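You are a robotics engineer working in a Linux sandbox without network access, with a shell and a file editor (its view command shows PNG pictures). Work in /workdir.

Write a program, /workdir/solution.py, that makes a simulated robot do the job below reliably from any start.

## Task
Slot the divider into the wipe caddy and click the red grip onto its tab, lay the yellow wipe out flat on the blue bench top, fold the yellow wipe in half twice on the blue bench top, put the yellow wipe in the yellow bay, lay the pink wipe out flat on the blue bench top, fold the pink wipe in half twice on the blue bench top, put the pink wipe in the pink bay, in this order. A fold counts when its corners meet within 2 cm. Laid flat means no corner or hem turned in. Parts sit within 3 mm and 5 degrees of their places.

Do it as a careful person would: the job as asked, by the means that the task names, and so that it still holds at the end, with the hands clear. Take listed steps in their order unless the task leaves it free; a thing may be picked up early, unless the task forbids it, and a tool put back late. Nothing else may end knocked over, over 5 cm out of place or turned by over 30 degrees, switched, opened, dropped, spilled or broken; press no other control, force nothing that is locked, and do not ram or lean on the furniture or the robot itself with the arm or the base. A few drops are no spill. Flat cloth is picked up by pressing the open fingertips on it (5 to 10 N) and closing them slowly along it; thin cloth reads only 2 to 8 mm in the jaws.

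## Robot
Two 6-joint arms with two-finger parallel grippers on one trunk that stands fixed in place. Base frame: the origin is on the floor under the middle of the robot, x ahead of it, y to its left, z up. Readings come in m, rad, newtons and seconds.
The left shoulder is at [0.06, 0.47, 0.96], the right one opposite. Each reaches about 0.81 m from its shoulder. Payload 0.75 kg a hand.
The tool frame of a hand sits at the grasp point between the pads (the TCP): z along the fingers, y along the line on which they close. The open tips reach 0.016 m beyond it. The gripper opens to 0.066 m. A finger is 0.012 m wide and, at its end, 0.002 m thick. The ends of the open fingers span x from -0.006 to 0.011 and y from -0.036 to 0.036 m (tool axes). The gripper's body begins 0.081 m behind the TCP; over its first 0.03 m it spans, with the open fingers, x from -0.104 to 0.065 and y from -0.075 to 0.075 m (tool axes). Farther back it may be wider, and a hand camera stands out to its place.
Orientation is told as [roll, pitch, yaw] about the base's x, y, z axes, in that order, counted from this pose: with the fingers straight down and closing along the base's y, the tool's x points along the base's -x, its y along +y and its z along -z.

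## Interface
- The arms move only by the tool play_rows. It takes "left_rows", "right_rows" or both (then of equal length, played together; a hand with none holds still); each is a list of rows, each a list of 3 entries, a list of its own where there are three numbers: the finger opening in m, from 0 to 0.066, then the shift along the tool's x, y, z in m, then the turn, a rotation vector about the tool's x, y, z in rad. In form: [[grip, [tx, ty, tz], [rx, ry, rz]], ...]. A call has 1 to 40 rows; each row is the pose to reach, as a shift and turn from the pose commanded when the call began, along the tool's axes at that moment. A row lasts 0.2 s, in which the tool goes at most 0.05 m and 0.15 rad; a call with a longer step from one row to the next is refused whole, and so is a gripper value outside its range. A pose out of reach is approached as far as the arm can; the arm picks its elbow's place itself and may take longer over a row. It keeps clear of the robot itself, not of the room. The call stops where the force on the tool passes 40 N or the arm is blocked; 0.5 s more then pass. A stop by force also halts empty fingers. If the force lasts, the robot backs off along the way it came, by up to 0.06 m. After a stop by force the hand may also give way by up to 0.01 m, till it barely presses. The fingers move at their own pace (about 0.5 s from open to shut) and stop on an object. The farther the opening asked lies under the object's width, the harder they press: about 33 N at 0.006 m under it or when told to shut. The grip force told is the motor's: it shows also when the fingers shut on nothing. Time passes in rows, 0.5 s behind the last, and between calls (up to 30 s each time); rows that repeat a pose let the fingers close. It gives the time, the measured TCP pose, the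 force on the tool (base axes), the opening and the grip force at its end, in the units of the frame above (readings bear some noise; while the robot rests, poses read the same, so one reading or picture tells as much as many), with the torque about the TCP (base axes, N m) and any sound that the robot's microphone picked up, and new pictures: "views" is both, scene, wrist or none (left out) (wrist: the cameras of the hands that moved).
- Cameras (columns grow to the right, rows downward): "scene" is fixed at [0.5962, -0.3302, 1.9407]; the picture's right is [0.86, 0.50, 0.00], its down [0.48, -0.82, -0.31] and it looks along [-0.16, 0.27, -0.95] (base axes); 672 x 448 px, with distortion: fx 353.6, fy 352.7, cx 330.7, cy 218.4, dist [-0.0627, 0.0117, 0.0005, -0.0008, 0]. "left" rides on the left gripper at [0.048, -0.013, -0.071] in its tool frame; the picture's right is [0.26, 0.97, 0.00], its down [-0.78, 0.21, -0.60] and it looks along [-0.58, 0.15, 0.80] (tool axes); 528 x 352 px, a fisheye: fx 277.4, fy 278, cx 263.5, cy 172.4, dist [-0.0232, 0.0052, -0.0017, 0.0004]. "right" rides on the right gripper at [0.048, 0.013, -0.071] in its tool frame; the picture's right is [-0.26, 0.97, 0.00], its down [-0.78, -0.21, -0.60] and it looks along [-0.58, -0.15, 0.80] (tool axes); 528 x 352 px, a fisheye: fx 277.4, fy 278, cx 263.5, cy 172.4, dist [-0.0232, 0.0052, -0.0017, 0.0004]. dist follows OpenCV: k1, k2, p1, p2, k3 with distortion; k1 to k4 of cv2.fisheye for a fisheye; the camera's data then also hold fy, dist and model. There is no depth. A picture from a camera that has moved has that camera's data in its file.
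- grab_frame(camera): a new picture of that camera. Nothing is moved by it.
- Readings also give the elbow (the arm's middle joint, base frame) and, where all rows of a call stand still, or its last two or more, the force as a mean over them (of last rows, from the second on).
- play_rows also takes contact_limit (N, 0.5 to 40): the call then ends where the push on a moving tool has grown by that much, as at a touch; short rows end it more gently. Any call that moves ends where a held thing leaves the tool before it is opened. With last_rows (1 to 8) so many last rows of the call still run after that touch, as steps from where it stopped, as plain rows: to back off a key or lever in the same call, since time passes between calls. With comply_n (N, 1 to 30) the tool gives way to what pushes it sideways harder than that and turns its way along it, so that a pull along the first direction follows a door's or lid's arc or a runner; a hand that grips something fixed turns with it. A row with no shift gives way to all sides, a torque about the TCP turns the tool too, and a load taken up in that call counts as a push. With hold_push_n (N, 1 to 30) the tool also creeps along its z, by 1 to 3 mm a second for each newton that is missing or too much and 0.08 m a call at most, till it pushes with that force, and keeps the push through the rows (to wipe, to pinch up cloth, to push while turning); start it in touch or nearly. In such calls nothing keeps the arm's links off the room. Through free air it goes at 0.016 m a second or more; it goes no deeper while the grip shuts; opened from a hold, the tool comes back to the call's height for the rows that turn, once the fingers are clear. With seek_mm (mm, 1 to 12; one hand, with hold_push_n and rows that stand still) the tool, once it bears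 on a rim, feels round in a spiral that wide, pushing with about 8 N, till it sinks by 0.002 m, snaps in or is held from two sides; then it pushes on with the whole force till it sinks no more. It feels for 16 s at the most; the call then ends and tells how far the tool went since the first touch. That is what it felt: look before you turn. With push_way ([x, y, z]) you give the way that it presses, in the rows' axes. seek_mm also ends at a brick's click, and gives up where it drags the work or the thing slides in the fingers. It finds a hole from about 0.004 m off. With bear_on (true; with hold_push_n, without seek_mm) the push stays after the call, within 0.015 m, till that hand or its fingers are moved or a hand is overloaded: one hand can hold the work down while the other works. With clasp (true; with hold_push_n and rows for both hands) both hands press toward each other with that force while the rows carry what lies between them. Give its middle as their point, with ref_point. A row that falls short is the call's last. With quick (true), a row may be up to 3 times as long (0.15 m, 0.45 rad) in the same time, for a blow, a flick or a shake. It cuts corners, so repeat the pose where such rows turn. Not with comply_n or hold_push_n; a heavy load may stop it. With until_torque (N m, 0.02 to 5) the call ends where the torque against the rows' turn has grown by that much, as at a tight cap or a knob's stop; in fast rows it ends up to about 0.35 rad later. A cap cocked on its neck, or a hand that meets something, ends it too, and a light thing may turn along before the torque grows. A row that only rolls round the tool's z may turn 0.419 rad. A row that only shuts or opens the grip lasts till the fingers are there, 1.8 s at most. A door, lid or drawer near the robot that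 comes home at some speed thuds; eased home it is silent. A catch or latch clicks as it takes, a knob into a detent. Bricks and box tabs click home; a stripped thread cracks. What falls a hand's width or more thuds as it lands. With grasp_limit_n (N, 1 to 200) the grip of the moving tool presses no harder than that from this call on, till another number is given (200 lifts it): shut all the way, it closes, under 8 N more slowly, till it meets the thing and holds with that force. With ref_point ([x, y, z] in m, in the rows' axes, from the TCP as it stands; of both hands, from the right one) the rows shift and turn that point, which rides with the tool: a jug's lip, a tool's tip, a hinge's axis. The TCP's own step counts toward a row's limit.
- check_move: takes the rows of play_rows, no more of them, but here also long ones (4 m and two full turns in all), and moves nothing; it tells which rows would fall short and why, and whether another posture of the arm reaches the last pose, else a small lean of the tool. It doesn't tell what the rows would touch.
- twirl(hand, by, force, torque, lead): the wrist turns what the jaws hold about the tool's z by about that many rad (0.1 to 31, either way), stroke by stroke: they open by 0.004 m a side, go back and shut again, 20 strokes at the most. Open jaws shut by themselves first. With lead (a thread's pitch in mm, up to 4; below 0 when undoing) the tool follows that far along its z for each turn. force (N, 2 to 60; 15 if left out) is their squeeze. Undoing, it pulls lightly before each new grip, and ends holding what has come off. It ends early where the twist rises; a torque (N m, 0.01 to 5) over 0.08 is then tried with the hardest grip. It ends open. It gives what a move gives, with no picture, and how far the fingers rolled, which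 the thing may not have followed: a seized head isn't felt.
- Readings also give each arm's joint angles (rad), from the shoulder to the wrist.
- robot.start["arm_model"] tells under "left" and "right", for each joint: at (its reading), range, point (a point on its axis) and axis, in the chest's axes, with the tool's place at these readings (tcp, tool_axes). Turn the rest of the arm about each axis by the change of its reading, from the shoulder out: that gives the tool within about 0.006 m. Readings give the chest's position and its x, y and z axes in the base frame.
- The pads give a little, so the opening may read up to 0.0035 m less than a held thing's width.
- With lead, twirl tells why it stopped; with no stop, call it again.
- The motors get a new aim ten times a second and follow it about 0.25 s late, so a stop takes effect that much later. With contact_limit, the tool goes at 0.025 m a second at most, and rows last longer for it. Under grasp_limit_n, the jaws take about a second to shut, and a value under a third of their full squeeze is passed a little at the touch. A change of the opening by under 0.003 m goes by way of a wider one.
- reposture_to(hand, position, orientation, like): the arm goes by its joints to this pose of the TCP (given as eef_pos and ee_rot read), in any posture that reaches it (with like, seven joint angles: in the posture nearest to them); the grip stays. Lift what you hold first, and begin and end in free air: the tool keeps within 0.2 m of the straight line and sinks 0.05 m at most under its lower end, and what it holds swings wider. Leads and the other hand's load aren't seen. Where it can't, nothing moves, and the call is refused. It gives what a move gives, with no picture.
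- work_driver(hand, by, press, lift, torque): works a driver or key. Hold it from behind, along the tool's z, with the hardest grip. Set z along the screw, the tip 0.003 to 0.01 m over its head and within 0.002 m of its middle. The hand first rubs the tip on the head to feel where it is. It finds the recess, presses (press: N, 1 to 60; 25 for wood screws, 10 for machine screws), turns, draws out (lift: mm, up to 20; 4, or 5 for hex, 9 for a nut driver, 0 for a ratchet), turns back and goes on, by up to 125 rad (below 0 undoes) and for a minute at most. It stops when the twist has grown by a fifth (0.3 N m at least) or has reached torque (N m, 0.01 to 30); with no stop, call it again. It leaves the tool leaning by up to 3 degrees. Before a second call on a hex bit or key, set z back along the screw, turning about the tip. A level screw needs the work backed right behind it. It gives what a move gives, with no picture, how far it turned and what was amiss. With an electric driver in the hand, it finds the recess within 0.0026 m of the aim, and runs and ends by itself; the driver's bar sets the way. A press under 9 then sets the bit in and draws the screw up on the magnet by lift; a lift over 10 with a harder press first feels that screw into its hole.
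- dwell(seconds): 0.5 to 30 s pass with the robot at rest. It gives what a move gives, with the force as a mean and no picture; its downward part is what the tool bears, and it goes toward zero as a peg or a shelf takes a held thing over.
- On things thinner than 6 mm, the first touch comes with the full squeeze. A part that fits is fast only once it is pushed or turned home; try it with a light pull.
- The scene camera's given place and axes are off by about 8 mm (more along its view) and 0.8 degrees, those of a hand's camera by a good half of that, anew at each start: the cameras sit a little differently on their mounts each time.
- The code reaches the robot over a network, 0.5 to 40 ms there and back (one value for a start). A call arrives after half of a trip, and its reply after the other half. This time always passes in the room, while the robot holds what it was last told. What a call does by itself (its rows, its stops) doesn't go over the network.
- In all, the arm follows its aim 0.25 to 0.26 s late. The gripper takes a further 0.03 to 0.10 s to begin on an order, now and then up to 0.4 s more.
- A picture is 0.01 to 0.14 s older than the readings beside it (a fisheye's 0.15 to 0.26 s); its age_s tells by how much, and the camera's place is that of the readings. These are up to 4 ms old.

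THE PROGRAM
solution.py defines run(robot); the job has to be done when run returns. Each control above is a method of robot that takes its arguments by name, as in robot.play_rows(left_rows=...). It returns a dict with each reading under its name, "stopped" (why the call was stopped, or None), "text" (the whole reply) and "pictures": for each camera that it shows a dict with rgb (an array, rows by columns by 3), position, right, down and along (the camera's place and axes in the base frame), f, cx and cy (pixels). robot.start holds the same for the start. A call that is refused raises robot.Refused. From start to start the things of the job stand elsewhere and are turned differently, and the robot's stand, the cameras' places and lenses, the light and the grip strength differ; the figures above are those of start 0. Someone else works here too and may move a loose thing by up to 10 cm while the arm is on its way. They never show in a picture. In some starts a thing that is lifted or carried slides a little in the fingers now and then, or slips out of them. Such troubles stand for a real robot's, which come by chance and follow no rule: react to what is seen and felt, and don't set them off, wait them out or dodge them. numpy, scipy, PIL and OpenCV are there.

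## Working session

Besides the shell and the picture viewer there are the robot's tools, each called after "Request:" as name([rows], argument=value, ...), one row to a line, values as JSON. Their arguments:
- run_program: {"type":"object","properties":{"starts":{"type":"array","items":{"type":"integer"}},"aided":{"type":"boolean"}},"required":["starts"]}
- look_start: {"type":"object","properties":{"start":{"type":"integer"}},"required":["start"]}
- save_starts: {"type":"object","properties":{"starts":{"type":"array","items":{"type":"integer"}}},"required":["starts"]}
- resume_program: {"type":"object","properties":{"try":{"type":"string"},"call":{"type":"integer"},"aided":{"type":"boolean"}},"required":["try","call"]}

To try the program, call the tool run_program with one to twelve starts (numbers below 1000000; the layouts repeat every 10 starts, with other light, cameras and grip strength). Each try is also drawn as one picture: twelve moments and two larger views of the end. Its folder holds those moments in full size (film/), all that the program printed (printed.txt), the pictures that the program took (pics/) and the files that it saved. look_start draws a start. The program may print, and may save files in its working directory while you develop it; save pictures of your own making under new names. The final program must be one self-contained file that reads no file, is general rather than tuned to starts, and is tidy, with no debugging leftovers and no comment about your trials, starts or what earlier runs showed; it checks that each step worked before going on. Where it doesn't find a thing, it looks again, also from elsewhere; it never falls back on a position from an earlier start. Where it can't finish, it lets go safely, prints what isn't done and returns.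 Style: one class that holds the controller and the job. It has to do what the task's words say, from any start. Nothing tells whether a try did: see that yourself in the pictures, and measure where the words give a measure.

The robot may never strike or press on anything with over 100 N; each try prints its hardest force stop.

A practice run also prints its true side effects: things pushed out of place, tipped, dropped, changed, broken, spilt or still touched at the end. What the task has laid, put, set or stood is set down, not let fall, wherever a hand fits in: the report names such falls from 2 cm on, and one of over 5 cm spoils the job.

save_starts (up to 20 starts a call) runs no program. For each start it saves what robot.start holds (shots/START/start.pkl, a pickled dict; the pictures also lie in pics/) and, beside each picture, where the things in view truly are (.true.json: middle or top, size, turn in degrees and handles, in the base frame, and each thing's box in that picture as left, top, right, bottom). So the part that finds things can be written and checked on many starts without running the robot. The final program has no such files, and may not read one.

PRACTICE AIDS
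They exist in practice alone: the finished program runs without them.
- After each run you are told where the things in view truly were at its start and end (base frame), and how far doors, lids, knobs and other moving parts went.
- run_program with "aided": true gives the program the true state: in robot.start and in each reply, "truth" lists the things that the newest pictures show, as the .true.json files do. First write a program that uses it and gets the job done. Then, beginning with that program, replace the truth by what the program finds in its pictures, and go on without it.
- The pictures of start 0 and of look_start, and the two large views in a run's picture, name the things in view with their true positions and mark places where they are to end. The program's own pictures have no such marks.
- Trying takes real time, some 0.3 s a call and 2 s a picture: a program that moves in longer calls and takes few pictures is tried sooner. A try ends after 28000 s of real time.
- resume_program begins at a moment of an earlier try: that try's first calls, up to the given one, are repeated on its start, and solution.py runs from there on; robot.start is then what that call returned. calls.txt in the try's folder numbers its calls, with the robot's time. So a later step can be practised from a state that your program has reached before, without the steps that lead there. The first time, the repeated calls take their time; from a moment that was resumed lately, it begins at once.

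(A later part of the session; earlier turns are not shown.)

```bash
cd /workdir; cat dev/spread.py dev/fold.py
```

```text
    # ------------------------------------------------------------ spreading a wipe

    def grab(self):
        """Pinches the wipe where it is widest, well away from all rims. Gives the hand that has it."""
        mask = self.wipe_mask(self.survey(), BENCH_Z + 0.02)
        if mask is None:
            raise RuntimeError("the %s wipe was not found" % self.colour)
        points = map_points(np.argwhere(mask), BENCH_Z + 0.003)
        room = cv2.distanceTransform(np.uint8(mask), cv2.DIST_L2, 5)[mask] * CELL
        rims = [outline(outline_of(pose, size), 0.01)[0] for pose, size, _ in self.boxes()[1:]]
        rims.append(placed(self.caddy, np.outer(np.linspace(-0.1, 0.1, 21), [0, 1, 0])))
        clear = KDTree(np.vstack(rims)[:, :2]).query(points[:, :2])[0]
        point = points[np.argmax(np.minimum(room, 0.04) + 2 * np.minimum(clear, 0.045) + 0.1 * room)]
        for hand in HANDS:
            pose = self.stance(hand, point, self.bearing(hand, point), True)
            if pose is not None and (hand == "right" or point[1] > self.wall):
                self.hover({hand: pose}, 0.08)
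                self.pinch({hand: pose}, 0.05)
                self.inward[hand] = None
                return hand
        raise RuntimeError("the %s wipe is out of reach" % self.colour)

    def catch_pose(self, hand, corner, out):
        """The best pose to pinch a corner that points toward out, or None."""
        options = []
        for skew in (0.0, -0.25, 0.25, -0.5, 0.5):
            for yaw in (out + skew + np.pi / 2, out + skew - np.pi / 2):
                pose = self.pinch_pose(hand, corner, out + skew, yaw, HEM)
                if pose is not None:
                    other = {OTHER[hand]: self.target(OTHER[hand])}
                    room = min(self.clearance({hand: (pose[0] + lift * UP, pose[1]), **other}) for lift in (0, 0.05))
                    cost = abs(wrap(yaw - self.bearing(hand, corner))) + 6 * abs(skew) + 80 * max(0.04 - room, 0)
                    options += [(cost, pose, out + skew)] * int(room > 0.005)
        if not options:
            raise RuntimeError("the wipe's corner is out of reach")
        return min(options, key=lambda option: option[0])[1:]

    def catch(self, corners):
        """Pinches a corner with each of the hands; each is given by its point and the heading in which it points."""
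        self.hover({hand: self.catch_pose(hand, *corner)[0] for hand, corner in corners.items()})
        poses, outs = {}, {}
        for hand, (corner, out) in corners.items():
            view = self.look(hand)
            points = map_points(np.argwhere(to_map(view, getattr(view, self.colour), BENCH_Z + WIPE_THICKNESS)))
            points = points[np.linalg.norm(points - at(corner, BENCH_Z), axis=1) < 0.026]
            ahead = (points - corner) @ way(out)
            if len(points) < 15 or ahead.max() > 0.022:
                raise RuntimeError("the wipe's corner is not where it was")
            seen = points[ahead > ahead.max() - 0.003].mean(0) + 0.002 * way(out)
            log('catch', hand, 'scene->wrist', (1000 * (seen - corner)[:2]).round(0), 'out %.2f' % out, 'truth', nearest(self, seen))  # dev
            poses[hand], outs[hand] = self.catch_pose(hand, seen, out)
        self.pinch(poses, HEM[0] + HEM[1], outs)
        for hand in corners:
            self.inward[hand] = wrap(outs[hand] + np.pi - self.yaw(hand))

    def farthest_tip(self, held):
        """The point and heading of the tip of the wipe's outline that lies farthest from the held points."""
        def distance(tip):
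            return min(np.linalg.norm((tip.point - point)[:2]) for point in held)

        mask = self.wipe_mask(self.look("scene"))
        tips = [] if mask is None else [tip for tip in tips_of(mask) if distance(tip) > 0.1]
        if not tips:
            raise RuntimeError("no corner of the wipe shows")
        tip = max(tips, key=lambda tip: distance(tip) - 0.03 * abs(tip.angle - np.pi / 2))
        return tip.point, tip.out

    def hang_length(self):
        """How far the wipe hangs below the left hand, as the right hand's camera sees it."""
        top = self.tip("left")
        axes = attitude(self.bearing("right", top), 1.1)
        self.swing({"right": (top - 0.23 * UP + axes @ [0.05, 0, -0.24], axes)}, grips={"right": OPEN}, hold=2)
        view = self.look("right")
        self.park(["right"])
        found = blobs(getattr(view, self.colour), 1500)
        if not found:
            raise RuntimeError("the wipe does not hang from the hand")
        seen = rays(view, np.argwhere(found[0])[:, ::-1])
        ahead = unit((top - view.place) * [1, 1, 0])
        lowest = view.place[2] + np.percentile(seen[:, 2] / (seen @ ahead), 0.05) * ((top - view.place) @ ahead)
        return np.clip(top[2] - lowest, 0.15, 1.42 * WIPE)

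    def trail_by_one(self):
        """Lifts the wipe with the left hand and draws it out across the bench, so that its lowest corner trails."""
        top = at(self.site + [0.05, 0.14, 0], BENCH_Z + 0.47)
        yaw = self.bearing("left", top)
        self.carry({"left": [np.r_[at(self.tip("left"), top[2] - 0.1), self.yaw("left")], np.r_[top, yaw]]})
        self.check_hold("left")
        length = self.hang_length()
        log('length', length, rel(self, 'left', truth(self)))  # dev
        drop = min(length - 0.07, 0.22)
        route = [np.r_[self.site + [0.09, along - 0.11, length + rise], -np.pi / 2]
                 for along, rise in ((-0.02, 0.04), (0, 0.015), (0.12, -0.03), (0.09 + drop, -drop))]
        self.carry({"left": route[:1]}, lean=0.6, hold=3)
        self.carry({"left": route[1:]}, lean=0.6, speed=0.12)
        self.check_hold("left")

    def pair_marks(self, middle, span):
        """Fingertips and yaws with which the two hands hold an edge whose wipe trails away from the robot."""
        return {hand: np.r_[middle + [0, SIDE[hand] * span / 2, 0],
                            0.0 if self.inward[hand] is None else -SIDE[hand] * np.pi / 4 - self.inward[hand]] for hand in HANDS}

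    def stretch(self):
        """Lifts the wipe with both hands, turns it across the bench and pulls until it is taut. Gives the span."""
        tips = {hand: self.tip(hand) for hand in HANDS}
        line, centre = (tips["left"] - tips["right"]) * [1, 1, 0], (tips["left"] + tips["right"]) / 2
        span, top = max(np.linalg.norm(line) - 0.02, 0.19), self.site + [0.13, 0, 0.32]
        ends = self.pair_marks(top, span)
        routes = {hand: [] for hand in HANDS}
        for t in np.linspace(0, 1, 7)[1:]:
            across = way(heading(line) + t * wrap(np.pi / 2 - heading(line)))
            middle = at(centre + t * (top - centre), centre[2] + np.sqrt(t) * (top - centre)[2])
            for hand in HANDS:
                yaws = [wrap(yaw - self.bearing(hand, top)) for yaw in (self.yaw(hand), ends[hand][3])]
                routes[hand].append(np.r_[middle + SIDE[hand] * span / 2 * across,
                                          self.bearing(hand, top) + yaws[0] + t * (yaws[1] - yaws[0])])
        self.carry(routes, lean=0.2)
        while True:
            span += 0.015
            self.carry({hand: [mark] for hand, mark in self.pair_marks(top, span).items()}, lean=0.2)
            self.check_hold(*HANDS)
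            left, right = (position + TIP * axes[:, 2] for position, axes in map(self.pose, HANDS))
            reached = np.linalg.norm(left - right)
            if reached < span - 0.009 or span > 1.42 * WIPE:
                log('span %.3f reached %.4f' % (span, reached), [self.opening(h) for h in HANDS], truth(self, 'scene').round(3).tolist())  # dev
                return reached

    def trail_by_both(self, span, longest, shortest, rest):
        """Lays out what hangs between the hands by drawing it toward the robot; they end at the height rest."""
        start = shortest + 0.05 + 2 * (longest - shortest)
        run = [(start + 0.01, longest + 0.03), (start, longest), (shortest - 0.01, shortest - 0.025),
               (0.04, max(rest, 0.045)), (0.008, max(rest, 0.03)), (0.0, rest)]
        marks = [self.pair_marks(self.site + [0.018 + out, 0, height], span) for out, height in run]
        self.carry({hand: [marks[0][hand]] for hand in HANDS}, hold=4)
        self.carry({hand: [mark[hand] for mark in marks[1:]] for hand in HANDS}, speed=0.11, hold=1)
        self.check_hold(*HANDS)

    def find_edge(self):
        """From any heap, gets the two ends of one of the wipe's edges into the hands. Gives their span."""
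        if self.grab() == "right":
            self.release("right")
            self.grab()
        self.trail_by_one()
        self.catch({"right": self.farthest_tip([self.tip("left")])})
        span = self.stretch()
        for _ in range(3):
            self.trail_by_both(span - 0.01, 0.26, 0.19, 0.06)
            held = [self.tip(hand) for hand in HANDS]
            self.set_grip({"left": 0.035}, rows=2)
            self.shift("left", 0.06 * UP)
            self.park(["left"])
            self.catch({"left": self.farthest_tip(held)})
            span = self.stretch()
            if abs(span - (WIPE - 0.028)) < 0.02:
                return span
        raise RuntimeError("no edge of the wipe was found")

    def take_edge(self, quad):
        """Takes two sound corners of a wipe that lies nearly flat. Gives their span, or None if there are none."""
        if quad is None or quad.sides.min() < 0.8 * WIPE:
            return None
        for right, left in ((1, 2), (0, 3)):
            length = np.linalg.norm(quad.corners[right] - quad.corners[left])
            if quad.gaps[[right, left]].max() < 0.012 and abs(length - WIPE) < 0.015:
                self.catch({hand: (quad.corners[k], quad.outs[k]) for hand, k in (("right", right), ("left", left))})
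                for hand in HANDS:
                    self.inward[hand] += np.pi * right
                return self.stretch()
        return None

    def lies_flat(self, quad):
        """Whether the wipe is a full square, with no corner or hem turned in, where both hands can fold it."""
        return quad is not None and np.abs(quad.sides - WIPE).max() < 0.012 and quad.gaps.max() < 0.0105 \
            and quad.bends.max() < 0.007 and np.abs(quad.corners[[0, 3], 0] - self.site[0] - 0.015).max() < 0.035 \
            and abs(quad.corners[:, 1].mean() - self.site[1]) < 0.03

    def spread(self):
        """Lays the wipe out flat on the bench. Gives its outline."""
        quad, relaid = None, 0
        for _ in range(3):
            try:
                span = self.take_edge(quad) if relaid < 2 else None
                relaid = 0 if span is None else relaid + 1
                log('RELAY' if span else 'SCRATCH')  # dev
                self.trail_by_both((span or self.find_edge()) - 0.003, 0.29, 0.275, 0.005)
                self.let_go({hand: SIDE[hand] * 0.75 * np.pi for hand in HANDS}, 0.02, 0.018)
            except RuntimeError as trouble:
                log('TROUBLE', trouble)  # dev
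                self.put_down()
                relaid += 1
            quad = self.wipe_shape()
            if self.lies_flat(quad):
                return quad
        raise RuntimeError("the %s wipe does not lie flat" % self.colour)

    # ------------------------------------------------------------ folding and stowing a wipe

    def fold_over(self, quad):
        """Lays the near edge of the flat wipe on the far one, a hand beside each corner. Gives the strip's outline."""
        near, far = {"right": 0, "left": 3}, {"right": 1, "left": 2}
        across = [unit(quad.corners[ends["left"]] - quad.corners[ends["right"]]) for ends in (near, far)]
        back, ahead = heading(across[0]) + np.pi / 2, heading(across[1]) - np.pi / 2
        aside = {hand: -SIDE[hand] * 0.035 for hand in HANDS}

        def pinch_at(hand, corner):
            return self.pinch_pose(hand, corner + aside[hand] * across[0], back, back - SIDE[hand] * np.pi / 2, HEM, 0.1)

        def lay_at(hand, corner):
            return at(corner, BENCH_Z + 0.0075) + aside[hand] * across[1] - 0.016 * way(ahead)

        self.hover({hand: pinch_at(hand, quad.corners[near[hand]]) for hand in HANDS})
        poses = {hand: pinch_at(hand, self.sight_corner(hand, quad.corners[near[hand]], way(back), SIDE[hand] * across[0], 1))
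                 for hand in HANDS}
        self.pinch(poses, HEM[0] + HEM[1], dict.fromkeys(HANDS, back))
        axes = {hand: rot_z(ahead - back + np.pi) @ poses[hand][1] for hand in HANDS}
        self.lead({hand: [at(self.tip(hand), BENCH_Z + z) + 0.01 * way(back) for z in (0.06, 0.12)] for hand in HANDS}, axes, hold=1)
        goals = {hand: quad.corners[far[hand]] - 0.06 * way(ahead) for hand in HANDS}
        self.lead({hand: [lay_at(hand, goals[hand]) - short * way(ahead) + z * UP for short, z in ((0.13, 0.105), (0.08, 0.09), (0.04, 0.06))]
                   for hand in HANDS}, axes, hold=2)
        ends = {hand: lay_at(hand, self.sight_corner(hand, goals[hand], way(ahead), SIDE[hand] * across[1], 1)) for hand in HANDS}
        self.lead({hand: [ends[hand] + 0.02 * UP, ends[hand]] for hand in HANDS}, axes, speed=0.06, hold=1)
        self.let_go(dict.fromkeys(HANDS, ahead))
        for hand in HANDS: self.anchor(hand); self.look(hand)  # dev
        strip = self.wipe_shape()
        if strip is None or np.abs(strip.sides - [WIPE / 2, WIPE] * 2).max() > 0.02:
            raise RuntimeError("the first fold is not true")
        return strip

    def fold_across(self, strip):
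        """Lifts the strip by its middle and lays it down doubled, the fold toward the caddy. Gives the pack's outline."""
        middle = at(strip.corners.mean(0), BENCH_Z + 0.0015)
        yaw = heading(strip.corners[2:].mean(0) - strip.corners[:2].mean(0)) - np.pi / 2
        hand = "left" if middle[1] > 0 else "right"
        pose = self.stance(hand, middle, yaw, True)
        self.hover({hand: pose})
        self.pinch({hand: pose}, 0.064)
        axes = {hand: rot_z(-yaw) @ pose[1]}
        end = np.array([self.site[0] + 0.075, self.wall + 0.10, BENCH_Z])
        self.lead({hand: [middle + 0.18 * UP, end + [0, 0.22, 0.18]]}, axes, hold=3)
        self.lead({hand: [end + [0, y, z] for y, z in ((0.22, 0.15), (0.18, 0.105), (0.12, 0.10), (0.03, 0.04), (0.0, 0.008))]}, axes, hold=1)
        self.let_go({hand: -np.pi / 2})
        self.anchor(hand); self.look(hand)  # dev
        pack = self.wipe_shape()
        if pack is None or np.abs(pack.sides - WIPE / 2).max() > 0.02:
            raise RuntimeError("the second fold is not true")
        return pack

    def stow(self, pack):
        """Pinches the pack by its fold, draws it over the caddy's rim and lays it in its bay."""
        out = heading(pack.corners[1] - pack.corners[0]) - np.pi / 2
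        route = [placed(self.caddy, [BAY_X[self.colour], y, BENCH_Z + z]) for y, z in (
            (0.135, 0.16), (0.07, 0.115), (0.02, 0.10), (-0.025, 0.07), (-0.05, 0.03), (-0.055, 0.012))]
        lean = np.arccos(-self.leaning("right", route[-1], attitude(self.caddy[2]))[1][2, 2])
        pose = self.pinch_pose("right", pack.corners[:2].mean(0), out, out + np.pi / 2, SPINE, lean)
        self.hover({"right": pose})
        self.pinch({"right": pose}, SPINE[0] + SPINE[1], {"right": out})
        axes = {"right": rot_z(self.caddy[2] - out - np.pi / 2) @ pose[1]}
        self.lead({"right": [self.tip("right") + [0, -0.02, 0.05], self.tip("right") + [0, 0, 0.145], route[0]]}, axes, hold=2)
        self.look('right'); log('hang', pairs(truth(self)))  # dev
        self.lead({"right": route[1:]}, axes, speed=0.08, hold=1)
        self.let_go({"right": self.caddy[2] - np.pi / 2}, 0.02, 0.004)
        self.anchor('right'); self.look('right')  # dev
        self.wipe_shape()
```

```bash
cd /workdir; cat dev/trays.py dev/parts.py dev/harness.py dev/dbg.py; cat cmd.txt; cat sh.sh lg.sh
```

```text
    # ------------------------------------------------------------ making room on the bench

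    def intrusion(self, poses, margin):
        """How deep trays at these poses reach into the place for the wipe, widened by a margin."""
        points = tray_rims(poses)
        return np.minimum(np.minimum(self.site[0] + WIPE + margin - points[..., 0], points[..., 1] - self.wall),
                          self.wall + WIPE + 0.045 + margin - points[..., 1]).max(-1)

    def tray_grasp(self, shade, path, cloth):
        """The hand and its poses that best lead a tray by its rim through a list of poses, or None."""
        options = []
        for hand in HANDS:
            for side in range(4):
                for along in (-0.05, 0.0, 0.05):
                    own = rot_z(side * np.pi / 2) @ [along, TRAY_SIZE[1 - side % 2] / 2 - 0.002, BENCH_Z + 0.011]
                    if map_at(grown(cloth, 15), placed(path[0], own)) > 0:
                        continue
                    for yaw in (side * np.pi / 2, side * np.pi / 2 + np.pi):
                        poses = list(takewhile(bool, (self.stance(hand, placed(pose, own), pose[2] + yaw, True) for pose in path)))
                        rolls = [self.joints(hand, *pose)[5] for pose in poses]
                        if len(poses) == len(path) and np.abs(np.diff(rolls)).max() < 1.0 \
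                                and min(self.clearance({hand: pose}, shade) for pose in poses) > 0.01:
                            lean = max(np.arccos(-axes[2, 2]) for _, axes in poses)
                            options.append((lean + 0.1 * np.abs(rolls).max() + 3 * abs(along), hand, poses))
        return min(options, key=lambda option: option[0])[1:] if options else None

    def slide_tray(self, shade, goals):
        """Slides a tray by its rim to the first of some poses to which the way is free."""
        view, start = self.look("scene"), self.trays[shade]
        cloth = to_map(view, view.yellow | view.pink, TRAY_RIM)
        blocked = ~map_polygon(outline_of(self.bench, np.add(BENCH_SIZE, 0.016)))
        for pose, size, _ in self.boxes(shade)[1:]:
            blocked |= map_polygon(outline_of(pose, np.add(size, 0.016)))
        for wipe in blobs(cloth, 800):
            if not (wipe & map_polygon(outline_of(start, TRAY_SIZE))).any():
                blocked |= wipe
        allowed = np.sum(map_at(blocked, tray_rims(start)) > 0.5)
        steps = np.linspace(0, 1, 13)[:, None]
        goals, grasp = goals[np.sum(map_at(blocked, tray_rims(goals)) > 0.5, -1) <= allowed][:1500], None
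        while grasp is None:
            if not len(goals):
                return
            for haste in (1, 2):
                path = start + np.minimum(steps * [1, 1, haste], 1) * (goals[0] - start)
                if np.sum(map_at(blocked, tray_rims(path)) > 0.5, -1).max() <= allowed:
                    grasp = self.tray_grasp(shade, path, cloth)
                    break
            goals = goals[np.abs(goals - goals[0]).max(1) > 0.025]
        hand, poses = grasp
        log('tray', shade, start, path[-1], hand, [np.arccos(-p[1][2, 2]).round(2) for p in poses[::4]])  # dev
        self.hover({hand: poses[0]}, 0.05)
        self.look(hand)  # dev
        self.move(hand, *poses[0], grip=0.04, speed=0.06)
        self.set_grip({hand: 0.0}, rows=2, hold=1)
        log('rim', self.opening(hand), (1000 * (self.pose(hand)[0] - poses[0][0])).round(1)); self.look(hand)  # dev
        if self.holds(hand):
            self.glide({hand: poses[1:]}, speed=0.08, hold=1)
            self.trays[shade] = path[-1]
        log('rim', self.opening(hand), (1000 * (self.pose(hand)[0] - poses[-1][0])).round(1)); self.look(hand)  # dev
        self.set_grip({hand: 0.03}, rows=2)
        self.move(hand, *self.leaning(hand, self.tip(hand) + 0.08 * UP, self.target(hand)[1]))
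        self.see_trays()

    def see_trays(self):
        """Notes where the trays stand, keeping count of how they have been turned."""
        for shade, pose in find_trays(self.survey(), self.bench, self.caddy).items():
            last = self.trays.get(shade, pose)[2]
            self.trays[shade] = np.r_[pose[:2], last + wrap(pose[2] - last, np.pi)]
        log('trays', self.trays, {k: (v['centre'], v['yaw']) for k, v in SPY.truth.items() if 'tray' in k})  # dev

    def make_room(self):
        """Chooses the place for the wipe, beside the caddy, and slides aside any tray that stands in it."""
        self.see_trays()
        self.wall = outline_of(self.caddy, CADDY_SIZE)[:, 1].max()
        near = max(outline_of(self.bench, BENCH_SIZE)[:, 0].min() + 0.025, 0.28)
        self.site = np.array([near, self.wall + WIPE / 2 + 0.03, BENCH_Z])
        for shade in list(self.trays) * 2:
            pose = self.trays[shade]
            if self.intrusion(pose, 0.012) > 0:
                self.homes.setdefault(shade, pose)
                square = wrap(self.bench[2] - pose[2], np.pi / 2)
                moves = np.array([[x, y, spin] for x in np.arange(0, 0.4, 0.005) for y in np.arange(-0.05, 0.35, 0.01)
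                                  for spin in (0.0, square, square - np.pi / 2, square + np.pi / 2)])
                cost = 30 * np.maximum(self.intrusion(pose + moves, 0.045), 0) + np.linalg.norm(moves * [1, 1, 0.1], axis=1)
                self.slide_tray(shade, pose + moves[np.argsort(cost)])

    def put_trays_back(self):
        for shade, home in reversed(self.homes.items()):
            for _ in range(3):
                self.see_trays()
                if apart(self.trays[shade], home) < 0.025:
                    break
                self.slide_tray(shade, home[None])
            if apart(self.trays[shade], home) > 0.045:
                raise RuntimeError("the %s tray is not back in its place" % shade)

    # ------------------------------------------------------------ the divider and its grip

    def sight_part(self, boxes, pose, seat, spread):
        """The x, y and heading of a standing part, fitted in the right hand's picture; or None."""
        def pose_of(x):
            return placed(pose, [x[0], x[1], seat]), rot_z(pose[2] + x[2])

        self.anchor("right")
        view = self.look("right")
        x, share = fit_part(view, boxes, pose_of, np.array(spread), part_colours(view, boxes))
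        log('sight_part', (1000 * x).round(1), 'share %.2f' % share, 'truth err', part_error(np.r_[pose_of(x)[0][:2], pose[2] + x[2]], boxes))  # dev
        return np.r_[pose_of(x)[0][:2], pose[2] + x[2]] if share > 0.35 else None

    def over(self, point, yaw, level):
        """The right hand's pose with the fingertips at a point, turned by yaw or half a turn more."""
        bearing = self.bearing("right", point)
        pose = self.stance("right", point, bearing + wrap(yaw - bearing, np.pi), level)
        if pose is None:
            raise RuntimeError("the right hand cannot reach")
        return pose

    def take_part(self, boxes, pose, seat, height):
        """Looks at a part from two sides, grips it and lifts it. Gives its pose in the tool's axes, or None."""
        top = seat + boxes[-1, 0, 2] + boxes[-1, 1, 2] / 2
        self.swing({"right": self.over(at(pose, top + 0.085), pose[2] + np.pi / 2, False)}, grips={"right": OPEN})
        first = self.sight_part(boxes, pose, seat, [0.02, 0.02, 0.2])
        if first is None:
            return None
        self.swing({"right": self.over(at(first, top + 0.02), first[2], True)})
        pose = self.sight_part(boxes, first, seat, [0.0007, 0.005, 0.05])
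        if pose is None or np.linalg.norm((pose - first)[:2]) > 0.005:
            self.shift("right", 0.06 * UP)
            return None
        position, axes = self.over(at(pose, seat + height), pose[2], True)
        position, width = position - FINGER_MIDDLE * axes[:, 0], boxes[0, 1, 1]
        self.glide({"right": [(position + 0.03 * UP, axes), (position, axes)]}, grips={"right": width + 0.02}, speed=0.06)
        self.set_grip({"right": 0.0}, rows=3, hold=1)
        position, axes = self.pose("right")
        along = axes.T @ way(pose[2]) * np.sign(axes[:, 1] @ way(pose[2] + np.pi / 2)) * [1, 0, 1]
        held = (at(pose, seat) - position) @ axes * [1, 0, 1], np.column_stack([along, [0, 1, 0], np.cross(along, [0, 1, 0])])
        if self.grips_part(boxes):
            self.shift("right", (CADDY_RIM + 0.02 - seat) * UP, speed=0.08)
        log('taken', self.opening('right'))  # dev
        if self.grips_part(boxes):
            return held
        self.release_part(boxes)
        return None

    def grips_part(self, boxes):
        return -0.0033 < self.opening("right") - boxes[0, 1, 1] < 0.002

    def release_part(self, boxes):
        self.set_grip({"right": boxes[0, 1, 1] + 0.022})
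        self.shift("right", 0.07 * UP)

    def bring(self, held, seat, height):
        """Takes a held part to a height over its seat in the caddy. Gives the tool's pose for the seat."""
        for _ in range(3):
            poses = [rot_z(self.caddy[2] + side * np.pi / 2) @ held[1].T for side in (1, -1)]
            poses = [(placed(self.caddy, seat) - axes @ held[0], axes) for axes in poses]
            poses = [pose for pose in poses if self.reaches("right", *pose, 0.006)]
            if not poses:
                raise RuntimeError("the caddy is out of reach")
            position, axes = poses[0]
            self.move("right", at(self.target("right")[0], max(self.target("right")[0][2], position[2] + height)))
            self.swing({"right": (position + height * UP, axes)})
            self.anchor("right")
            seen = self.fit_caddy(self.look("right"), self.caddy)
            if seen is not None and apart(seen, self.caddy) < 0.007:
                break
            self.survey()
        return position, axes

    def work_in(self, pose, start, end, along, across):
        """Lowers what the right hand holds between two heights over its seat, rubbing it to and fro.

        Gives whether it has come down."""
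        position, axes = pose
        self.move("right", position + start * UP, axes, speed=0.05)
        angles = np.arange(int(round((start - end) / 0.004)) * 4 + 1) * np.pi / 2
        sway = np.column_stack([across * np.sin(0.6 * angles), along * np.sin(angles), np.linspace(start, end, len(angles))])
        self.glide({"right": [(position + rot_z(self.caddy[2]) @ step, axes) for step in [*sway, end * UP]]}, speed=0.04, hold=1)
        log('worked', (self.pose("right")[0][2] - position[2] - end).round(4))  # dev
        return self.pose("right")[0][2] < position[2] + end + 0.004

    def press_home(self, pose, force):
        """Presses what the right hand holds onto its seat. Gives how far above it the hand stays."""
        self.move("right", *pose, speed=0.04)
        self.play({"right": [self.goal["right"]] * 3}, pushes={"right": force * np.arange(1, 4) / 3}, hold=1)
        height = self.pose("right")[0][2] - pose[0][2]
        self.play({"right": [self.goal["right"]]})
        log('home', height)  # dev
        return height

    def slot_divider(self):
        """Takes the divider from its rest and works it down into the caddy's slots."""
        for _ in range(TRIES):
            pose = find_divider(self.survey(), self.bench, self.caddy)
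            held = None if pose is None else self.take_part(DIVIDER, pose, REST_SEAT, 0.034)
            if held is not None:
                break
        else:
            raise RuntimeError("the divider could not be picked up")
        for attempt in range(TRIES):
            pose = self.bring(held, CADDY_FLOOR * UP, 0.06)
            show(self, DIVIDER, 'above')  # dev
            if not self.grips_part(DIVIDER):
                raise RuntimeError("the divider has slipped out of the fingers")
            if self.work_in(pose, 0.042, 0.022, 0.003 + 0.001 * attempt, 0.0015 * attempt) and self.press_home(pose, 6) < 0.009:
                position, axes = self.pose("right")
                self.tab = (position + axes @ held[0] - at(self.caddy, 0)) @ rot_z(self.caddy[2])
                self.release_part(DIVIDER)
                return
        raise RuntimeError("the divider does not go into its slots")

    def click_grip(self):
        """Takes the red grip and presses it onto the divider's tab until it snaps."""
        for attempt in range(2 * TRIES):
            pose = find_grip(self.survey(), self.bench)
            held = None if pose is None else self.take_part(GRIP, pose, BENCH_Z, 0.006)
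            for retry in range(0 if held is None else TRIES):
                pose = self.bring(held, at(self.tab, GRIP_SEAT), 0.035)
                show(self, GRIP, 'above')  # dev
                if not self.grips_part(GRIP):
                    break
                self.snapped = False
                if self.work_in(pose, 0.018, 0.006, 0.0015 + 0.001 * retry, 0.001 + 0.001 * retry):
                    self.press_home(pose, 12 + 6 * retry)
                if self.snapped:
                    self.release_part(GRIP)
                    return
            if self.grips_part(GRIP):
                break
        raise RuntimeError("the red grip has not clicked onto the tab")


# ================================================================ development harness
import os, pickle, time, json
np.set_printoptions(precision=4, suppress=True, linewidth=220)


class Spy:
    def __init__(self, robot):
        self._r, self.start, self.Refused, self.n, self.truth, self.t = robot, robot.start, robot.Refused, 0, {}, 0
        self.f = open('log.txt', 'w'); self.job = None; self.t0 = time.time()
        self.note(robot.start)

    def note(self, reply):
        for t in reply.get('truth') or []:
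            self.truth[t['name']] = t
        self.t = reply.get('time', self.t)

    def __getattr__(self, name):
        def call(**kw):
            try:
                reply = getattr(self._r, name)(**kw)
            except self.Refused as e:
                log('REFUSED', name, e); raise
            self.n += 1
            self.note(reply)
            open('texts.txt', 'a').write('## %d %s\n%s\n' % (self.n, name, reply['text']))
            if reply.get('stopped'):
                log('STOP', reply['stopped'])
            extra = [l for l in reply['text'].split('\n') if not l.startswith(('time', 'left_', 'right_', 'left joints', 'right joints', 'chest', 'taken', 'stopped', 'stops so'))]
            if extra: log('TEXT', extra)
            return reply
        return call


def log(*a):
    print('[%d %.0fs %.0fr]' % (SPY.n, SPY.t, time.time() - SPY.t0), *a, file=SPY.f, flush=True)


def mark_of(reply):
    return ','.join('%.4f' % v for v in [*reply['left_eef_pos'], *reply['right_eef_pos'], reply['time']])


def checkpoint(job, name):
    state = {k: v for k, v in job.__dict__.items() if k not in ('robot', 'reply') and not callable(v)}
    pickle.dump((SPY.n, state), open('ck_%d.pkl' % SPY.n, 'wb'))
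    open('/workdir/cks.txt', 'a').write('%s/ck_%d.pkl %s\n' % (os.getcwd(), SPY.n, mark_of(job.reply)))
    log('CHECKPOINT', name)


def keep(name, thing):
    os.makedirs('dbg', exist_ok=True)
    pickle.dump(thing, open('dbg/%03d_%s.pkl' % (SPY.n, name), 'wb'))


def start_job(robot, cls):
    global SPY
    SPY = Spy(robot)
    if 'arm_model' in robot.start and robot.start['time'] < 0.01:
        job = cls(SPY)
    else:
        job = cls.__new__(cls)
        words = open('/workdir/resume.txt').read().split()
        mine = np.array(mark_of(robot.start).split(','), float)
        known = [l.split() for l in open('/workdir/cks.txt')]
        known = [(np.abs((np.array(m.split(','), float) - mine) * ([1] * 6 + [0.01])).max(), p) for p, m in known]
        if known and min(known)[0] < 0.002: words = [min(known)[1]]
        log('resumed', words, min(known, default=None))
        n, state = pickle.load(open(words[0], 'rb'))
        job.__dict__.update(state); job.robot, job.reply = SPY, robot.start; SPY.n = n
        job.__dict__.setdefault('trays', {}); job.__dict__.setdefault('snapped', False)
        if len(words) > 1:
            SPY.n = int(words[1])
            for h in HANDS:
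                job.goal[h], job.lag[h], job.push[h] = job.read_joints(h) + job.offset[h], SAG.copy(), 0.0
                job.grip[h] = job.opening(h) if job.opening(h) > 0.009 else 0.0
                job.anchor(h)
    look = job.look
    def logged_look(camera):
        view = look(camera)
        keep(camera, dict(lens=view.lens, place=view.place, axes=view.axes, truth=dict(SPY.truth), caddy=job.caddy, bench=job.bench,
                          pose={h: job.pose(h) for h in HANDS}, opening={h: job.opening(h) for h in HANDS}))
        return view
    job.look = logged_look
    play = job.play
    def logged_play(paths, *a, **k):
        r = play(paths, *a, **k)
        with open('plays.pkl', 'ab') as f:
            for h in paths:
                pickle.dump((SPY.n, h, job.read_joints(h), job.goal[h] - job.offset[h] - job.lag[h], job.goal[h] - job.offset[h], job.reply[h + '_wrist_force'], job.reply[h + '_moment'], k.get('hold', 0), r), f)
        return r
    job.play = logged_play
    return job


def truth(job, camera=None):
    if camera: job.look(camera)
    return np.array(SPY.truth[job.colour + ' wipe']['own_corners'])


def rel(job, h, C):
    return (1000 * (C - job.tip(h))).round(0).astype(int).tolist()


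def nearest(job, p):
    C = truth(job); k = np.argmin(np.linalg.norm((C - p)[:, :2], axis=1))
    return int(k), (1000 * (C[k] - at(p, BENCH_Z))).round(0).astype(int).tolist()


def pairs(C):
    d = C[:, None] - C
    return 'xy %.0f 3d %.0f' % (1000 * np.linalg.norm(d[..., :2], axis=2).max(), 1000 * np.linalg.norm(d, axis=2).max())


def report(job, q):
    C = truth(job); t = SPY.truth[job.colour + ' wipe']; mm = lambda v: (1000 * np.array(v)).round(0).astype(int).tolist()
    log('STATE', job.colour, mm(C - [0, 0, BENCH_Z]), 'open', t['lies_open'], 'top', mm(t['top_z'] - BENCH_Z), 'sides', mm(np.linalg.norm(C - np.roll(C, 1, 0), axis=1)), pairs(C))
    log('QUAD', None if q is None else (mm(q.corners[:, :2]), 'sides', mm(q.sides), 'gaps', mm(q.gaps), 'bends', mm(q.bends)))
    if SPY.t > SPY.start['time'] + 0.5: checkpoint(job, 'shape')


def part_truth(boxes):
    return SPY.truth['red grip' if boxes is GRIP else 'divider']


def part_error(pose, boxes):
    t = part_truth(boxes)
    return (1000 * (at(pose, 0) - at(t['centre'], 0)) @ rot_z(pose[2]))[:2].round(1), np.degrees(wrap(pose[2] - np.radians(t['yaw']), np.pi)).round(1)


def show(job, boxes, name):
    job.look('right'); t = part_truth(boxes)
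    p, R = job.pose('right')
    log(name, t['centre'], t['yaw'], t['tilt'], t['foot_top_z'], 'tool err', (1000 * (p - job.target('right')[0])).round(1), job.opening('right'))


def begin(job):
    if job.caddy is None:
        for h in HANDS: job.anchor(h)
        log('steady', job.calibrate()); checkpoint(job, 'calibrated')


def run(robot):
    job = start_job(robot, WipeJob)
    for k in ('homes', 'inward'): job.__dict__.setdefault(k, {})
    start = int(os.getcwd().split('start')[-1].split('_')[0])
    try:
        exec(open('/workdir/cmd.txt').read(), {**globals(), 'job': job, 'start': start})
    except Exception:
        import traceback; log(traceback.format_exc())
begin(job); job.make_room(); checkpoint(job, 'room')
job.colour = 'yellow'
job.stow(job.fold_across(job.fold_over(job.spread())))
job.put_trays_back()
#!/bin/bash
cd /workdir; R=$(ls runs | tail -1); V="${V:-STATE\|QUAD\|resumed}" ./lg.sh $R
#!/bin/bash
for r in "$@"; do echo "== $r"; sed 's/np.int64//g; s/np.float64//g; s/array//g; s/  */ /g' /workdir/runs/$r/log.txt | grep -v "${V:-zzzz}" | cut -c1-${W:-200}; done
```

```bash
cd /workdir; cat dev/vis.py; cat dev/multi.py dev/off.py
```

```text
# ---------------------------------------------------------------- pictures

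def make_view(picture):
    """A picture with its camera pose and its colours, balanced on the blue of the bench."""
    rgb = cv2.GaussianBlur(picture["rgb"].astype(np.float32), (0, 0), 0.6) + 4.0
    u, v = np.log(rgb[..., 0] / rgb[..., 1]), np.log(rgb[..., 2] / rgb[..., 1])
    light = rgb.max(2)
    bench = (v - u > 0.3) & (v - u < 0.95) & (u < -0.08) & (v > 0.1) & (light > 80)
    if bench.sum() > 1500:
        u -= np.clip(np.median(u[bench]) + 0.29, -0.12, 0.12)
        v -= np.clip(np.median(v[bench]) - 0.25, -0.12, 0.12)
    place, axes = camera_of(picture)
    lit = light > 45
    return SimpleNamespace(
        lens=picture, place=place, axes=axes, rgb=rgb, light=light, u=u, v=v,
        blue=lit & (v - u > 0.3) & (u < -0.1) & (v > 0.08),
        yellow=lit & (v < -0.3) & (u > -0.15) & (u < 0.45),
        pink=lit & (u > 0.2) & (v > -0.06) & (v > 0.5 * u - 0.36),
        red=lit & (u > 0.6) & (v < 0.5 * u - 0.36))


def project(view, points):
    return to_pixels(view.lens, (np.asarray(points, float) - view.place) @ view.axes)


def rays(view, pixels):
    return to_rays(view.lens, pixels) @ view.axes.T


def on_plane(view, pixels, z):
    """Where the rays of these pixels meet the level z."""
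    d = rays(view, pixels)
    return view.place + d * ((z - view.place[2]) / np.minimum(d[..., 2], -1e-3))[..., None]


def sample(image, pixels):
    pixels = np.asarray(pixels, np.float32)
    flat = pixels.reshape(-1, 2)
    values = ndimage.map_coordinates(np.asarray(image, np.float32), [flat[:, 1], flat[:, 0]], order=1)
    return values.reshape(pixels.shape[:-1])


def in_frame(view, pixels, margin=4):
    rows, columns = view.light.shape
    u, v = pixels[..., 0], pixels[..., 1]
    return (u > margin) & (u < columns - 1 - margin) & (v > margin) & (v < rows - 1 - margin)


def rectangle(centre, length, width, yaw=0.0):
    """Corners, counter-clockwise, of a level rectangle."""
    signs = np.array([[-1, -1, 0], [1, -1, 0], [1, 1, 0], [-1, 1, 0]])
    return np.asarray(centre, float) + (signs * [length / 2, width / 2, 0]) @ rot_z(yaw).T


def outline(corners, spacing):
    """Points along a polygon, with the direction of the side and the way out at each."""
    points, alongs, outs = [], [], []
    middle = np.mean(corners, 0)
    for a, b in zip(corners, np.roll(corners, -1, 0)):
        count = max(3, int(np.linalg.norm(b - a) / spacing))
        along = unit(b - a)
        out = (a - middle) - along * ((a - middle) @ along)
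        points += [a + (b - a) * t for t in (np.arange(count) + 1) / (count + 1)]
        alongs += [along] * count
        outs += [unit(out)] * count
    return np.array(points), np.array(alongs), np.array(outs)


def find_edges(view, field, inner, outer, points, alongs, outs, reach):
    """Looks across a modelled edge for the place where field falls from inner to outer pixels.

    Gives the indices of the points for which one was found, and its pixel for each."""
    pixels = project(view, points)
    tangent = project(view, points + 0.001 * alongs) - pixels
    normal = tangent[:, ::-1] * [1, -1] / (np.linalg.norm(tangent, axis=1, keepdims=True) + 1e-9)
    normal *= np.sign(np.sum(normal * (project(view, points + 0.001 * outs) - pixels), 1))[:, None]
    steps = np.arange(-reach - 3, reach + 3.1, 0.5)
    line = pixels[:, None] + steps[None, :, None] * normal[:, None]
    values = sample(field, line)
    fall = values[:, 4:-8] - values[:, 8:-4]
    fits = (sample(inner, line[:, :-12]) > 0.5) & (sample(outer, line[:, 12:]) > 0.5) & in_frame(view, line[:, 6:-6])
    best = np.argmax(np.where(fits, fall, -1) * (1 - 0.4 * np.abs(steps[6:-6]) / reach), 1)
    found = np.flatnonzero(fits[np.arange(len(best)), best] & (best > 0) & (best < fall.shape[1] - 1)
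                           & ((points - view.place) @ view.axes[:, 2] > 0))
    left, mid, right = (fall[found, best[found] + k] for k in (-1, 0, 1))
    shift = np.clip((right - left) / (2 * np.maximum(2 * mid - left - right, 1e-6)), -2, 2)
    return found, pixels[found] + (steps[6:-6][best[found]] + 0.5 * shift)[:, None] * normal[found]


def line_misfit(view, place, seen, points, alongs):
    """How many pixels the rays that were seen pass beside their modelled lines."""
    normals = np.cross(points - place, alongs)
    return view.lens["f"] * np.sum(seen * normals, 1) / np.linalg.norm(normals, axis=1)


def map_points(cells, z=BENCH_Z):
    """Base points of map cells (row, column)."""
    xy = MAP_CORNER + np.asarray(cells, float) * CELL
    return np.concatenate([xy, np.full(xy.shape[:-1] + (1,), z)], -1)


def map_cells(points):
    return (np.asarray(points, float)[..., :2] - MAP_CORNER) / CELL


def map_at(image, points):
    return sample(image, map_cells(points)[..., ::-1])


def to_map(view, image, z=BENCH_Z):
    """An image of the view as it lies on the level z, seen from straight above."""
    pixels = project(view, map_points(np.moveaxis(np.indices(MAP_SHAPE), 0, -1), z)).astype(np.float32)
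    drawn = cv2.remap(np.asarray(image, np.float32), pixels, None, cv2.INTER_LINEAR)
    return drawn > 0.5 if image.dtype == bool else drawn


def map_polygon(corners):
    mask = np.zeros(MAP_SHAPE, np.uint8)
    cv2.fillPoly(mask, [np.int32(np.round(map_cells(corners)[:, ::-1]))], 1)
    return mask > 0


def blobs(mask, least):
    """The connected parts of a mask that have at least so many cells, the largest first."""
    _, labels, stats, _ = cv2.connectedComponentsWithStats(np.uint8(mask))
    sizes = stats[1:, cv2.CC_STAT_AREA]
    return [labels == k + 1 for k in np.argsort(-sizes) if sizes[k] >= least]


def disc(radius):
    return cv2.getStructuringElement(cv2.MORPH_ELLIPSE, (2 * radius + 1, 2 * radius + 1))


def grown(mask, radius):
    return cv2.dilate(np.uint8(mask), disc(radius)) > 0


def shrunk(mask, radius):
    return cv2.erode(np.uint8(mask), disc(radius)) > 0


def box_of(points):
    """Middle, length, width and heading of the smallest level rectangle round the points."""
    middle, (a, b), angle = cv2.minAreaRect(np.float32(points[:, :2] * 1000))
    yaw = np.radians(angle) + (0 if a >= b else np.pi / 2)
    return at(np.array(middle) / 1000, points[:, 2].mean()), max(a, b) / 1000, min(a, b) / 1000, wrap(yaw, np.pi)


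def pale_of(view, least=100):
    return (view.light > least) & ~view.blue & ~view.yellow & ~view.pink & ~view.red


# ---------------------------------------------------------------- the bench and the caddy

def find_caddy(view):
    """The caddy's x, y and heading from its two labels, or None."""
    pale = to_map(view, pale_of(view), CADDY_FLOOR)
    labels = {}
    for colour in LABEL_X:
        labels[colour] = []
        for blob in blobs(shrunk(grown(to_map(view, getattr(view, colour), CADDY_FLOOR), 4), 4), 700):
            middle, length, width, _ = box_of(map_points(np.argwhere(blob)))
            if abs(length - LABEL_SIZE[1]) < 0.02 and abs(width - LABEL_SIZE[0]) < 0.015 \
                    and pale[grown(blob, 6) & ~grown(blob, 3)].mean() > 0.7:
                labels[colour].append(middle)
    for yellow in labels["yellow"]:
        for pink in labels["pink"]:
            if abs(np.linalg.norm(pink - yellow) - (LABEL_X["pink"] - LABEL_X["yellow"])) < 0.015:
                return np.r_[(yellow - LABEL_X["yellow"] * unit(pink - yellow))[:2], heading(pink - yellow)]
    return None


def best_rectangle(score, size, yaws, pivot):
    """The x, y and heading of the rectangle of that size with the best mean score on the map, and that mean."""
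    cells = tuple(int(round(side / CELL)) for side in size[::-1])
    best = None
    for yaw in yaws:
        warp = cv2.getRotationMatrix2D(tuple(pivot[::-1]), -np.degrees(yaw), 1.0)
        turned = cv2.warpAffine(np.float32(score), warp, score.shape[::-1])
        _, top, _, where = cv2.minMaxLoc(cv2.boxFilter(turned, -1, cells, borderType=cv2.BORDER_CONSTANT))
        if best is None or top > best[1]:
            best = np.r_[map_points((cv2.invertAffineTransform(warp) @ [*where, 1])[::-1])[:2], yaw], top
    return best


def find_bench(view):
    """The bench top's x, y and heading: the rectangle that covers the blue best."""
    blue = to_map(view, view.blue)
    score = np.where(blue, 1.0, -0.3) * to_map(view, np.ones_like(view.blue))
    return best_rectangle(score, BENCH_SIZE, np.radians(np.arange(-20, 21)), np.argwhere(blobs(blue, 1)[0]).mean(0))[0]


def find_trays(view, bench, caddy):
    """The x, y and heading of each wash tray that is in view, by its shade."""
    z = (BENCH_Z + TRAY_RIM) / 2
    free = map_polygon(outline_of(bench, BENCH_SIZE)) & ~map_polygon(outline_of(caddy, np.add(CADDY_SIZE, 0.04)))
    blue = to_map(view, view.blue, z) | ~free
    cloth = to_map(view, view.yellow | view.pink, z)
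    trays = {}
    for shade, mask in (("white", pale_of(view)), ("black", view.light < 0.5 * np.median(view.light[view.blue]))):
        mask = grown(shrunk(to_map(view, mask, z) & free & ~grown(cloth, 2), 2), 2)
        found = blobs(mask, 800)
        if found:
            score = np.where(mask, 1.0, -1.0 * (blue & ~cloth))
            pose, cover = best_rectangle(score, np.add(TRAY_SIZE, 0.006), np.radians(np.arange(-90, 90, 2)),
                                         np.argwhere(found[0]).mean(0))
            if cover > 0.15:
                trays[shade] = pose
    return trays


def tray_rims(poses):
    """Points round the rims of trays that stand at these poses."""
    own = outline(outline_of(np.zeros(3), TRAY_SIZE), 0.016)[0]
    x, y, yaw = np.moveaxis(poses, -1, 0)[..., None]
    return np.stack([x + np.cos(yaw) * own[:, 0] - np.sin(yaw) * own[:, 1],
                     y + np.sin(yaw) * own[:, 0] + np.cos(yaw) * own[:, 1]], -1)


def outside(pose, size, points):
    """How far points lie outside the outline of a thing."""
    own = (np.asarray(points, float) - at(pose, 0)) @ rot_z(pose[2])
    return np.linalg.norm(np.maximum(np.abs(own[..., :2]) - np.divide(size, 2), 0), axis=-1)


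def apart(pose, other):
    """How far the ends of a thing of the caddy's size lie apart in two poses."""
    return np.linalg.norm((pose - other)[:2]) + CADDY_SIZE[0] / 2 * abs(wrap(pose[2] - other[2]))


def outline_of(pose, size):
    return rectangle(at(pose, BENCH_Z), size[0], size[1], pose[2])


def placed(pose, points):
    """Points of a thing's own frame in the base frame; pose is x, y and heading."""
    return np.asarray(points, float) @ rot_z(pose[2]).T + at(pose, 0)


def furniture_edges(view, caddy, bench, reach, bench_too=True):
    """Edges of the labels, the caddy's rim and the bench in a view.

    Gives the rays (camera axes), their model lines (own frames) and which belong to the caddy."""
    r, g, b = np.moveaxis(view.rgb, 2, 0)
    pale = pale_of(view)
    groups = [(g - b, view.yellow, pale, True, rectangle([LABEL_X["yellow"], 0, CADDY_FLOOR], *LABEL_SIZE), 0.007),
              (r - g, view.pink, pale, True, rectangle([LABEL_X["pink"], 0, CADDY_FLOOR], *LABEL_SIZE), 0.007),
              (r - b, pale, view.blue, True, rectangle([0, 0, CADDY_RIM], *CADDY_SIZE), 0.012),
              (b - r, view.blue, pale_of(view, 70), False, rectangle([0, 0, BENCH_Z], *BENCH_SIZE), 0.02)]
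    parts = []
    for k, (field, inner, outer, on_caddy, corners, spacing) in enumerate(groups if bench_too else groups[:3]):
        pose = caddy if on_caddy else bench
        own, own_alongs, own_outs = outline(corners, spacing)
        points, alongs, outs = placed(pose, own), own_alongs @ rot_z(pose[2]).T, own_outs @ rot_z(pose[2]).T
        found, pixels = find_edges(view, field, inner, outer, points, alongs, outs, reach)
        skyline = (np.sum((points - view.place) * outs, 1)[found] > 0.01) | (k < 2)
        found, pixels = found[skyline], pixels[skyline]
        parts.append((to_rays(view.lens, pixels), own[found], own_alongs[found], np.full(len(found), on_caddy)))
    return [np.concatenate(part) for part in zip(*parts)]


def furniture_misfit(view, place, axes, caddy, bench, edges):
    seen, own, own_alongs, on_caddy = edges
    points = np.where(on_caddy[:, None], placed(caddy, own), placed(bench, own))
    alongs = np.where(on_caddy[:, None], own_alongs @ rot_z(caddy[2]).T, own_alongs @ rot_z(bench[2]).T)
    return line_misfit(view, place, seen @ axes.T, points, alongs)


def best_turn(view, caddy, bench):
    """The small turn of a camera under which the bench and the labels show their colours best."""
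    probes = []
    for mask, pose, corners, step in (
            (view.yellow, caddy, rectangle([LABEL_X["yellow"], 0, CADDY_FLOOR], *LABEL_SIZE), 0.006),
            (view.pink, caddy, rectangle([LABEL_X["pink"], 0, CADDY_FLOOR], *LABEL_SIZE), 0.006),
            (view.blue, bench, rectangle([0, 0, BENCH_Z], *BENCH_SIZE), 0.025)):
        points, _, outs = outline(corners, 2 * step)
        soft = cv2.GaussianBlur(np.float32(mask), (0, 0), 2)
        probes += [(soft, placed(pose, points + side * step * outs) - view.place, -side) for side in (-1, 1)]

    def score(vector):
        axes = view.axes @ turn(vector)
        return sum(sign * sample(soft, to_pixels(view.lens, points @ axes)).sum() for soft, points, sign in probes)

    best = np.zeros(3)
    for step, count in ((0.025, 4), (0.01, 2)):
        steps = np.arange(-count, count + 1) * step
        best = max((best + [a, b, c] for a in steps for b in steps for c in steps), key=score)
    return turn(best)


def finger_edges(view, mount, reach):
    """Edges of the fully open fingers: the rays (camera axes) and their model lines (tool axes)."""
    lines = []
    for side in (-1, 1):
        for a, b, out in FINGER_EDGES * [1, side, 1]:
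            for t in np.linspace(0.12, 0.88, 8):
                lines.append((a + (b - a) * t + [0, side * OPEN / 2, 0], unit(b - a), unit(out)))
    points, alongs, outs = np.moveaxis(np.array(lines), 1, 0)
    in_hand = SimpleNamespace(lens=view.lens, light=view.light, place=mount[0], axes=mount[1])
    found, pixels = find_edges(in_hand, -view.light, view.light < 85, view.light > 95, points, alongs, outs, reach)
    return to_rays(view.lens, pixels), points[found], alongs[found]
import sys; sys.path.insert(0,'/workdir/dev')
from show import *
# multi.py cols scale cam first[-last] runs... ; rows = runs
cols,scale,cam=int(sys.argv[1]),float(sys.argv[2]),sys.argv[3]
a,b=(sys.argv[4].split('-')+['99999'])[:2]
ims=[]
for run in sys.argv[5:]:
    for f in sorted(glob.glob('/workdir/runs/%s/dbg/*.pkl'%run),key=lambda f:int(f.split('/')[-1].split('_')[0])):
        n,c=f.split('/')[-1][:-4].split('_',1)
        if c not in cam.split(',') or not int(a)<=int(n)<=int(b): continue
        v=D(f); im=bgr(v).copy()
        if os.environ.get('T'):
            for col in os.environ['T'].split(','):
                t=v.d['truth'].get(col+' wipe')
                for k,p in enumerate(t['own_corners']): cv2.circle(im,tuple(np.int32(project(v,np.array(p))).tolist()),6,[(0,0,255),(0,255,0),(255,0,0),(255,255,255)][k],1)
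        if os.environ.get('C'):
            x0,x1,y0,y1=map(int,os.environ['C'].split(',')); im=im[y0:y1,x0:x1].copy()
        if os.environ.get('F'): im=im[::-1,::-1].copy()
        text(im,run.split('start')[1]+':'+n); ims.append(im)
mont(ims,cols,'/workdir/v/m.png',scale)
import sys; sys.path.insert(0,'/workdir/dev')
from show import *
exec(open('/workdir/solution.py').read())
def log(*a): print(*a)
def J(ck):
    job=WipeJob.__new__(WipeJob); job.__dict__.update(pickle.load(open('/workdir/runs/'+ck+'.pkl','rb'))[1]); return job
```

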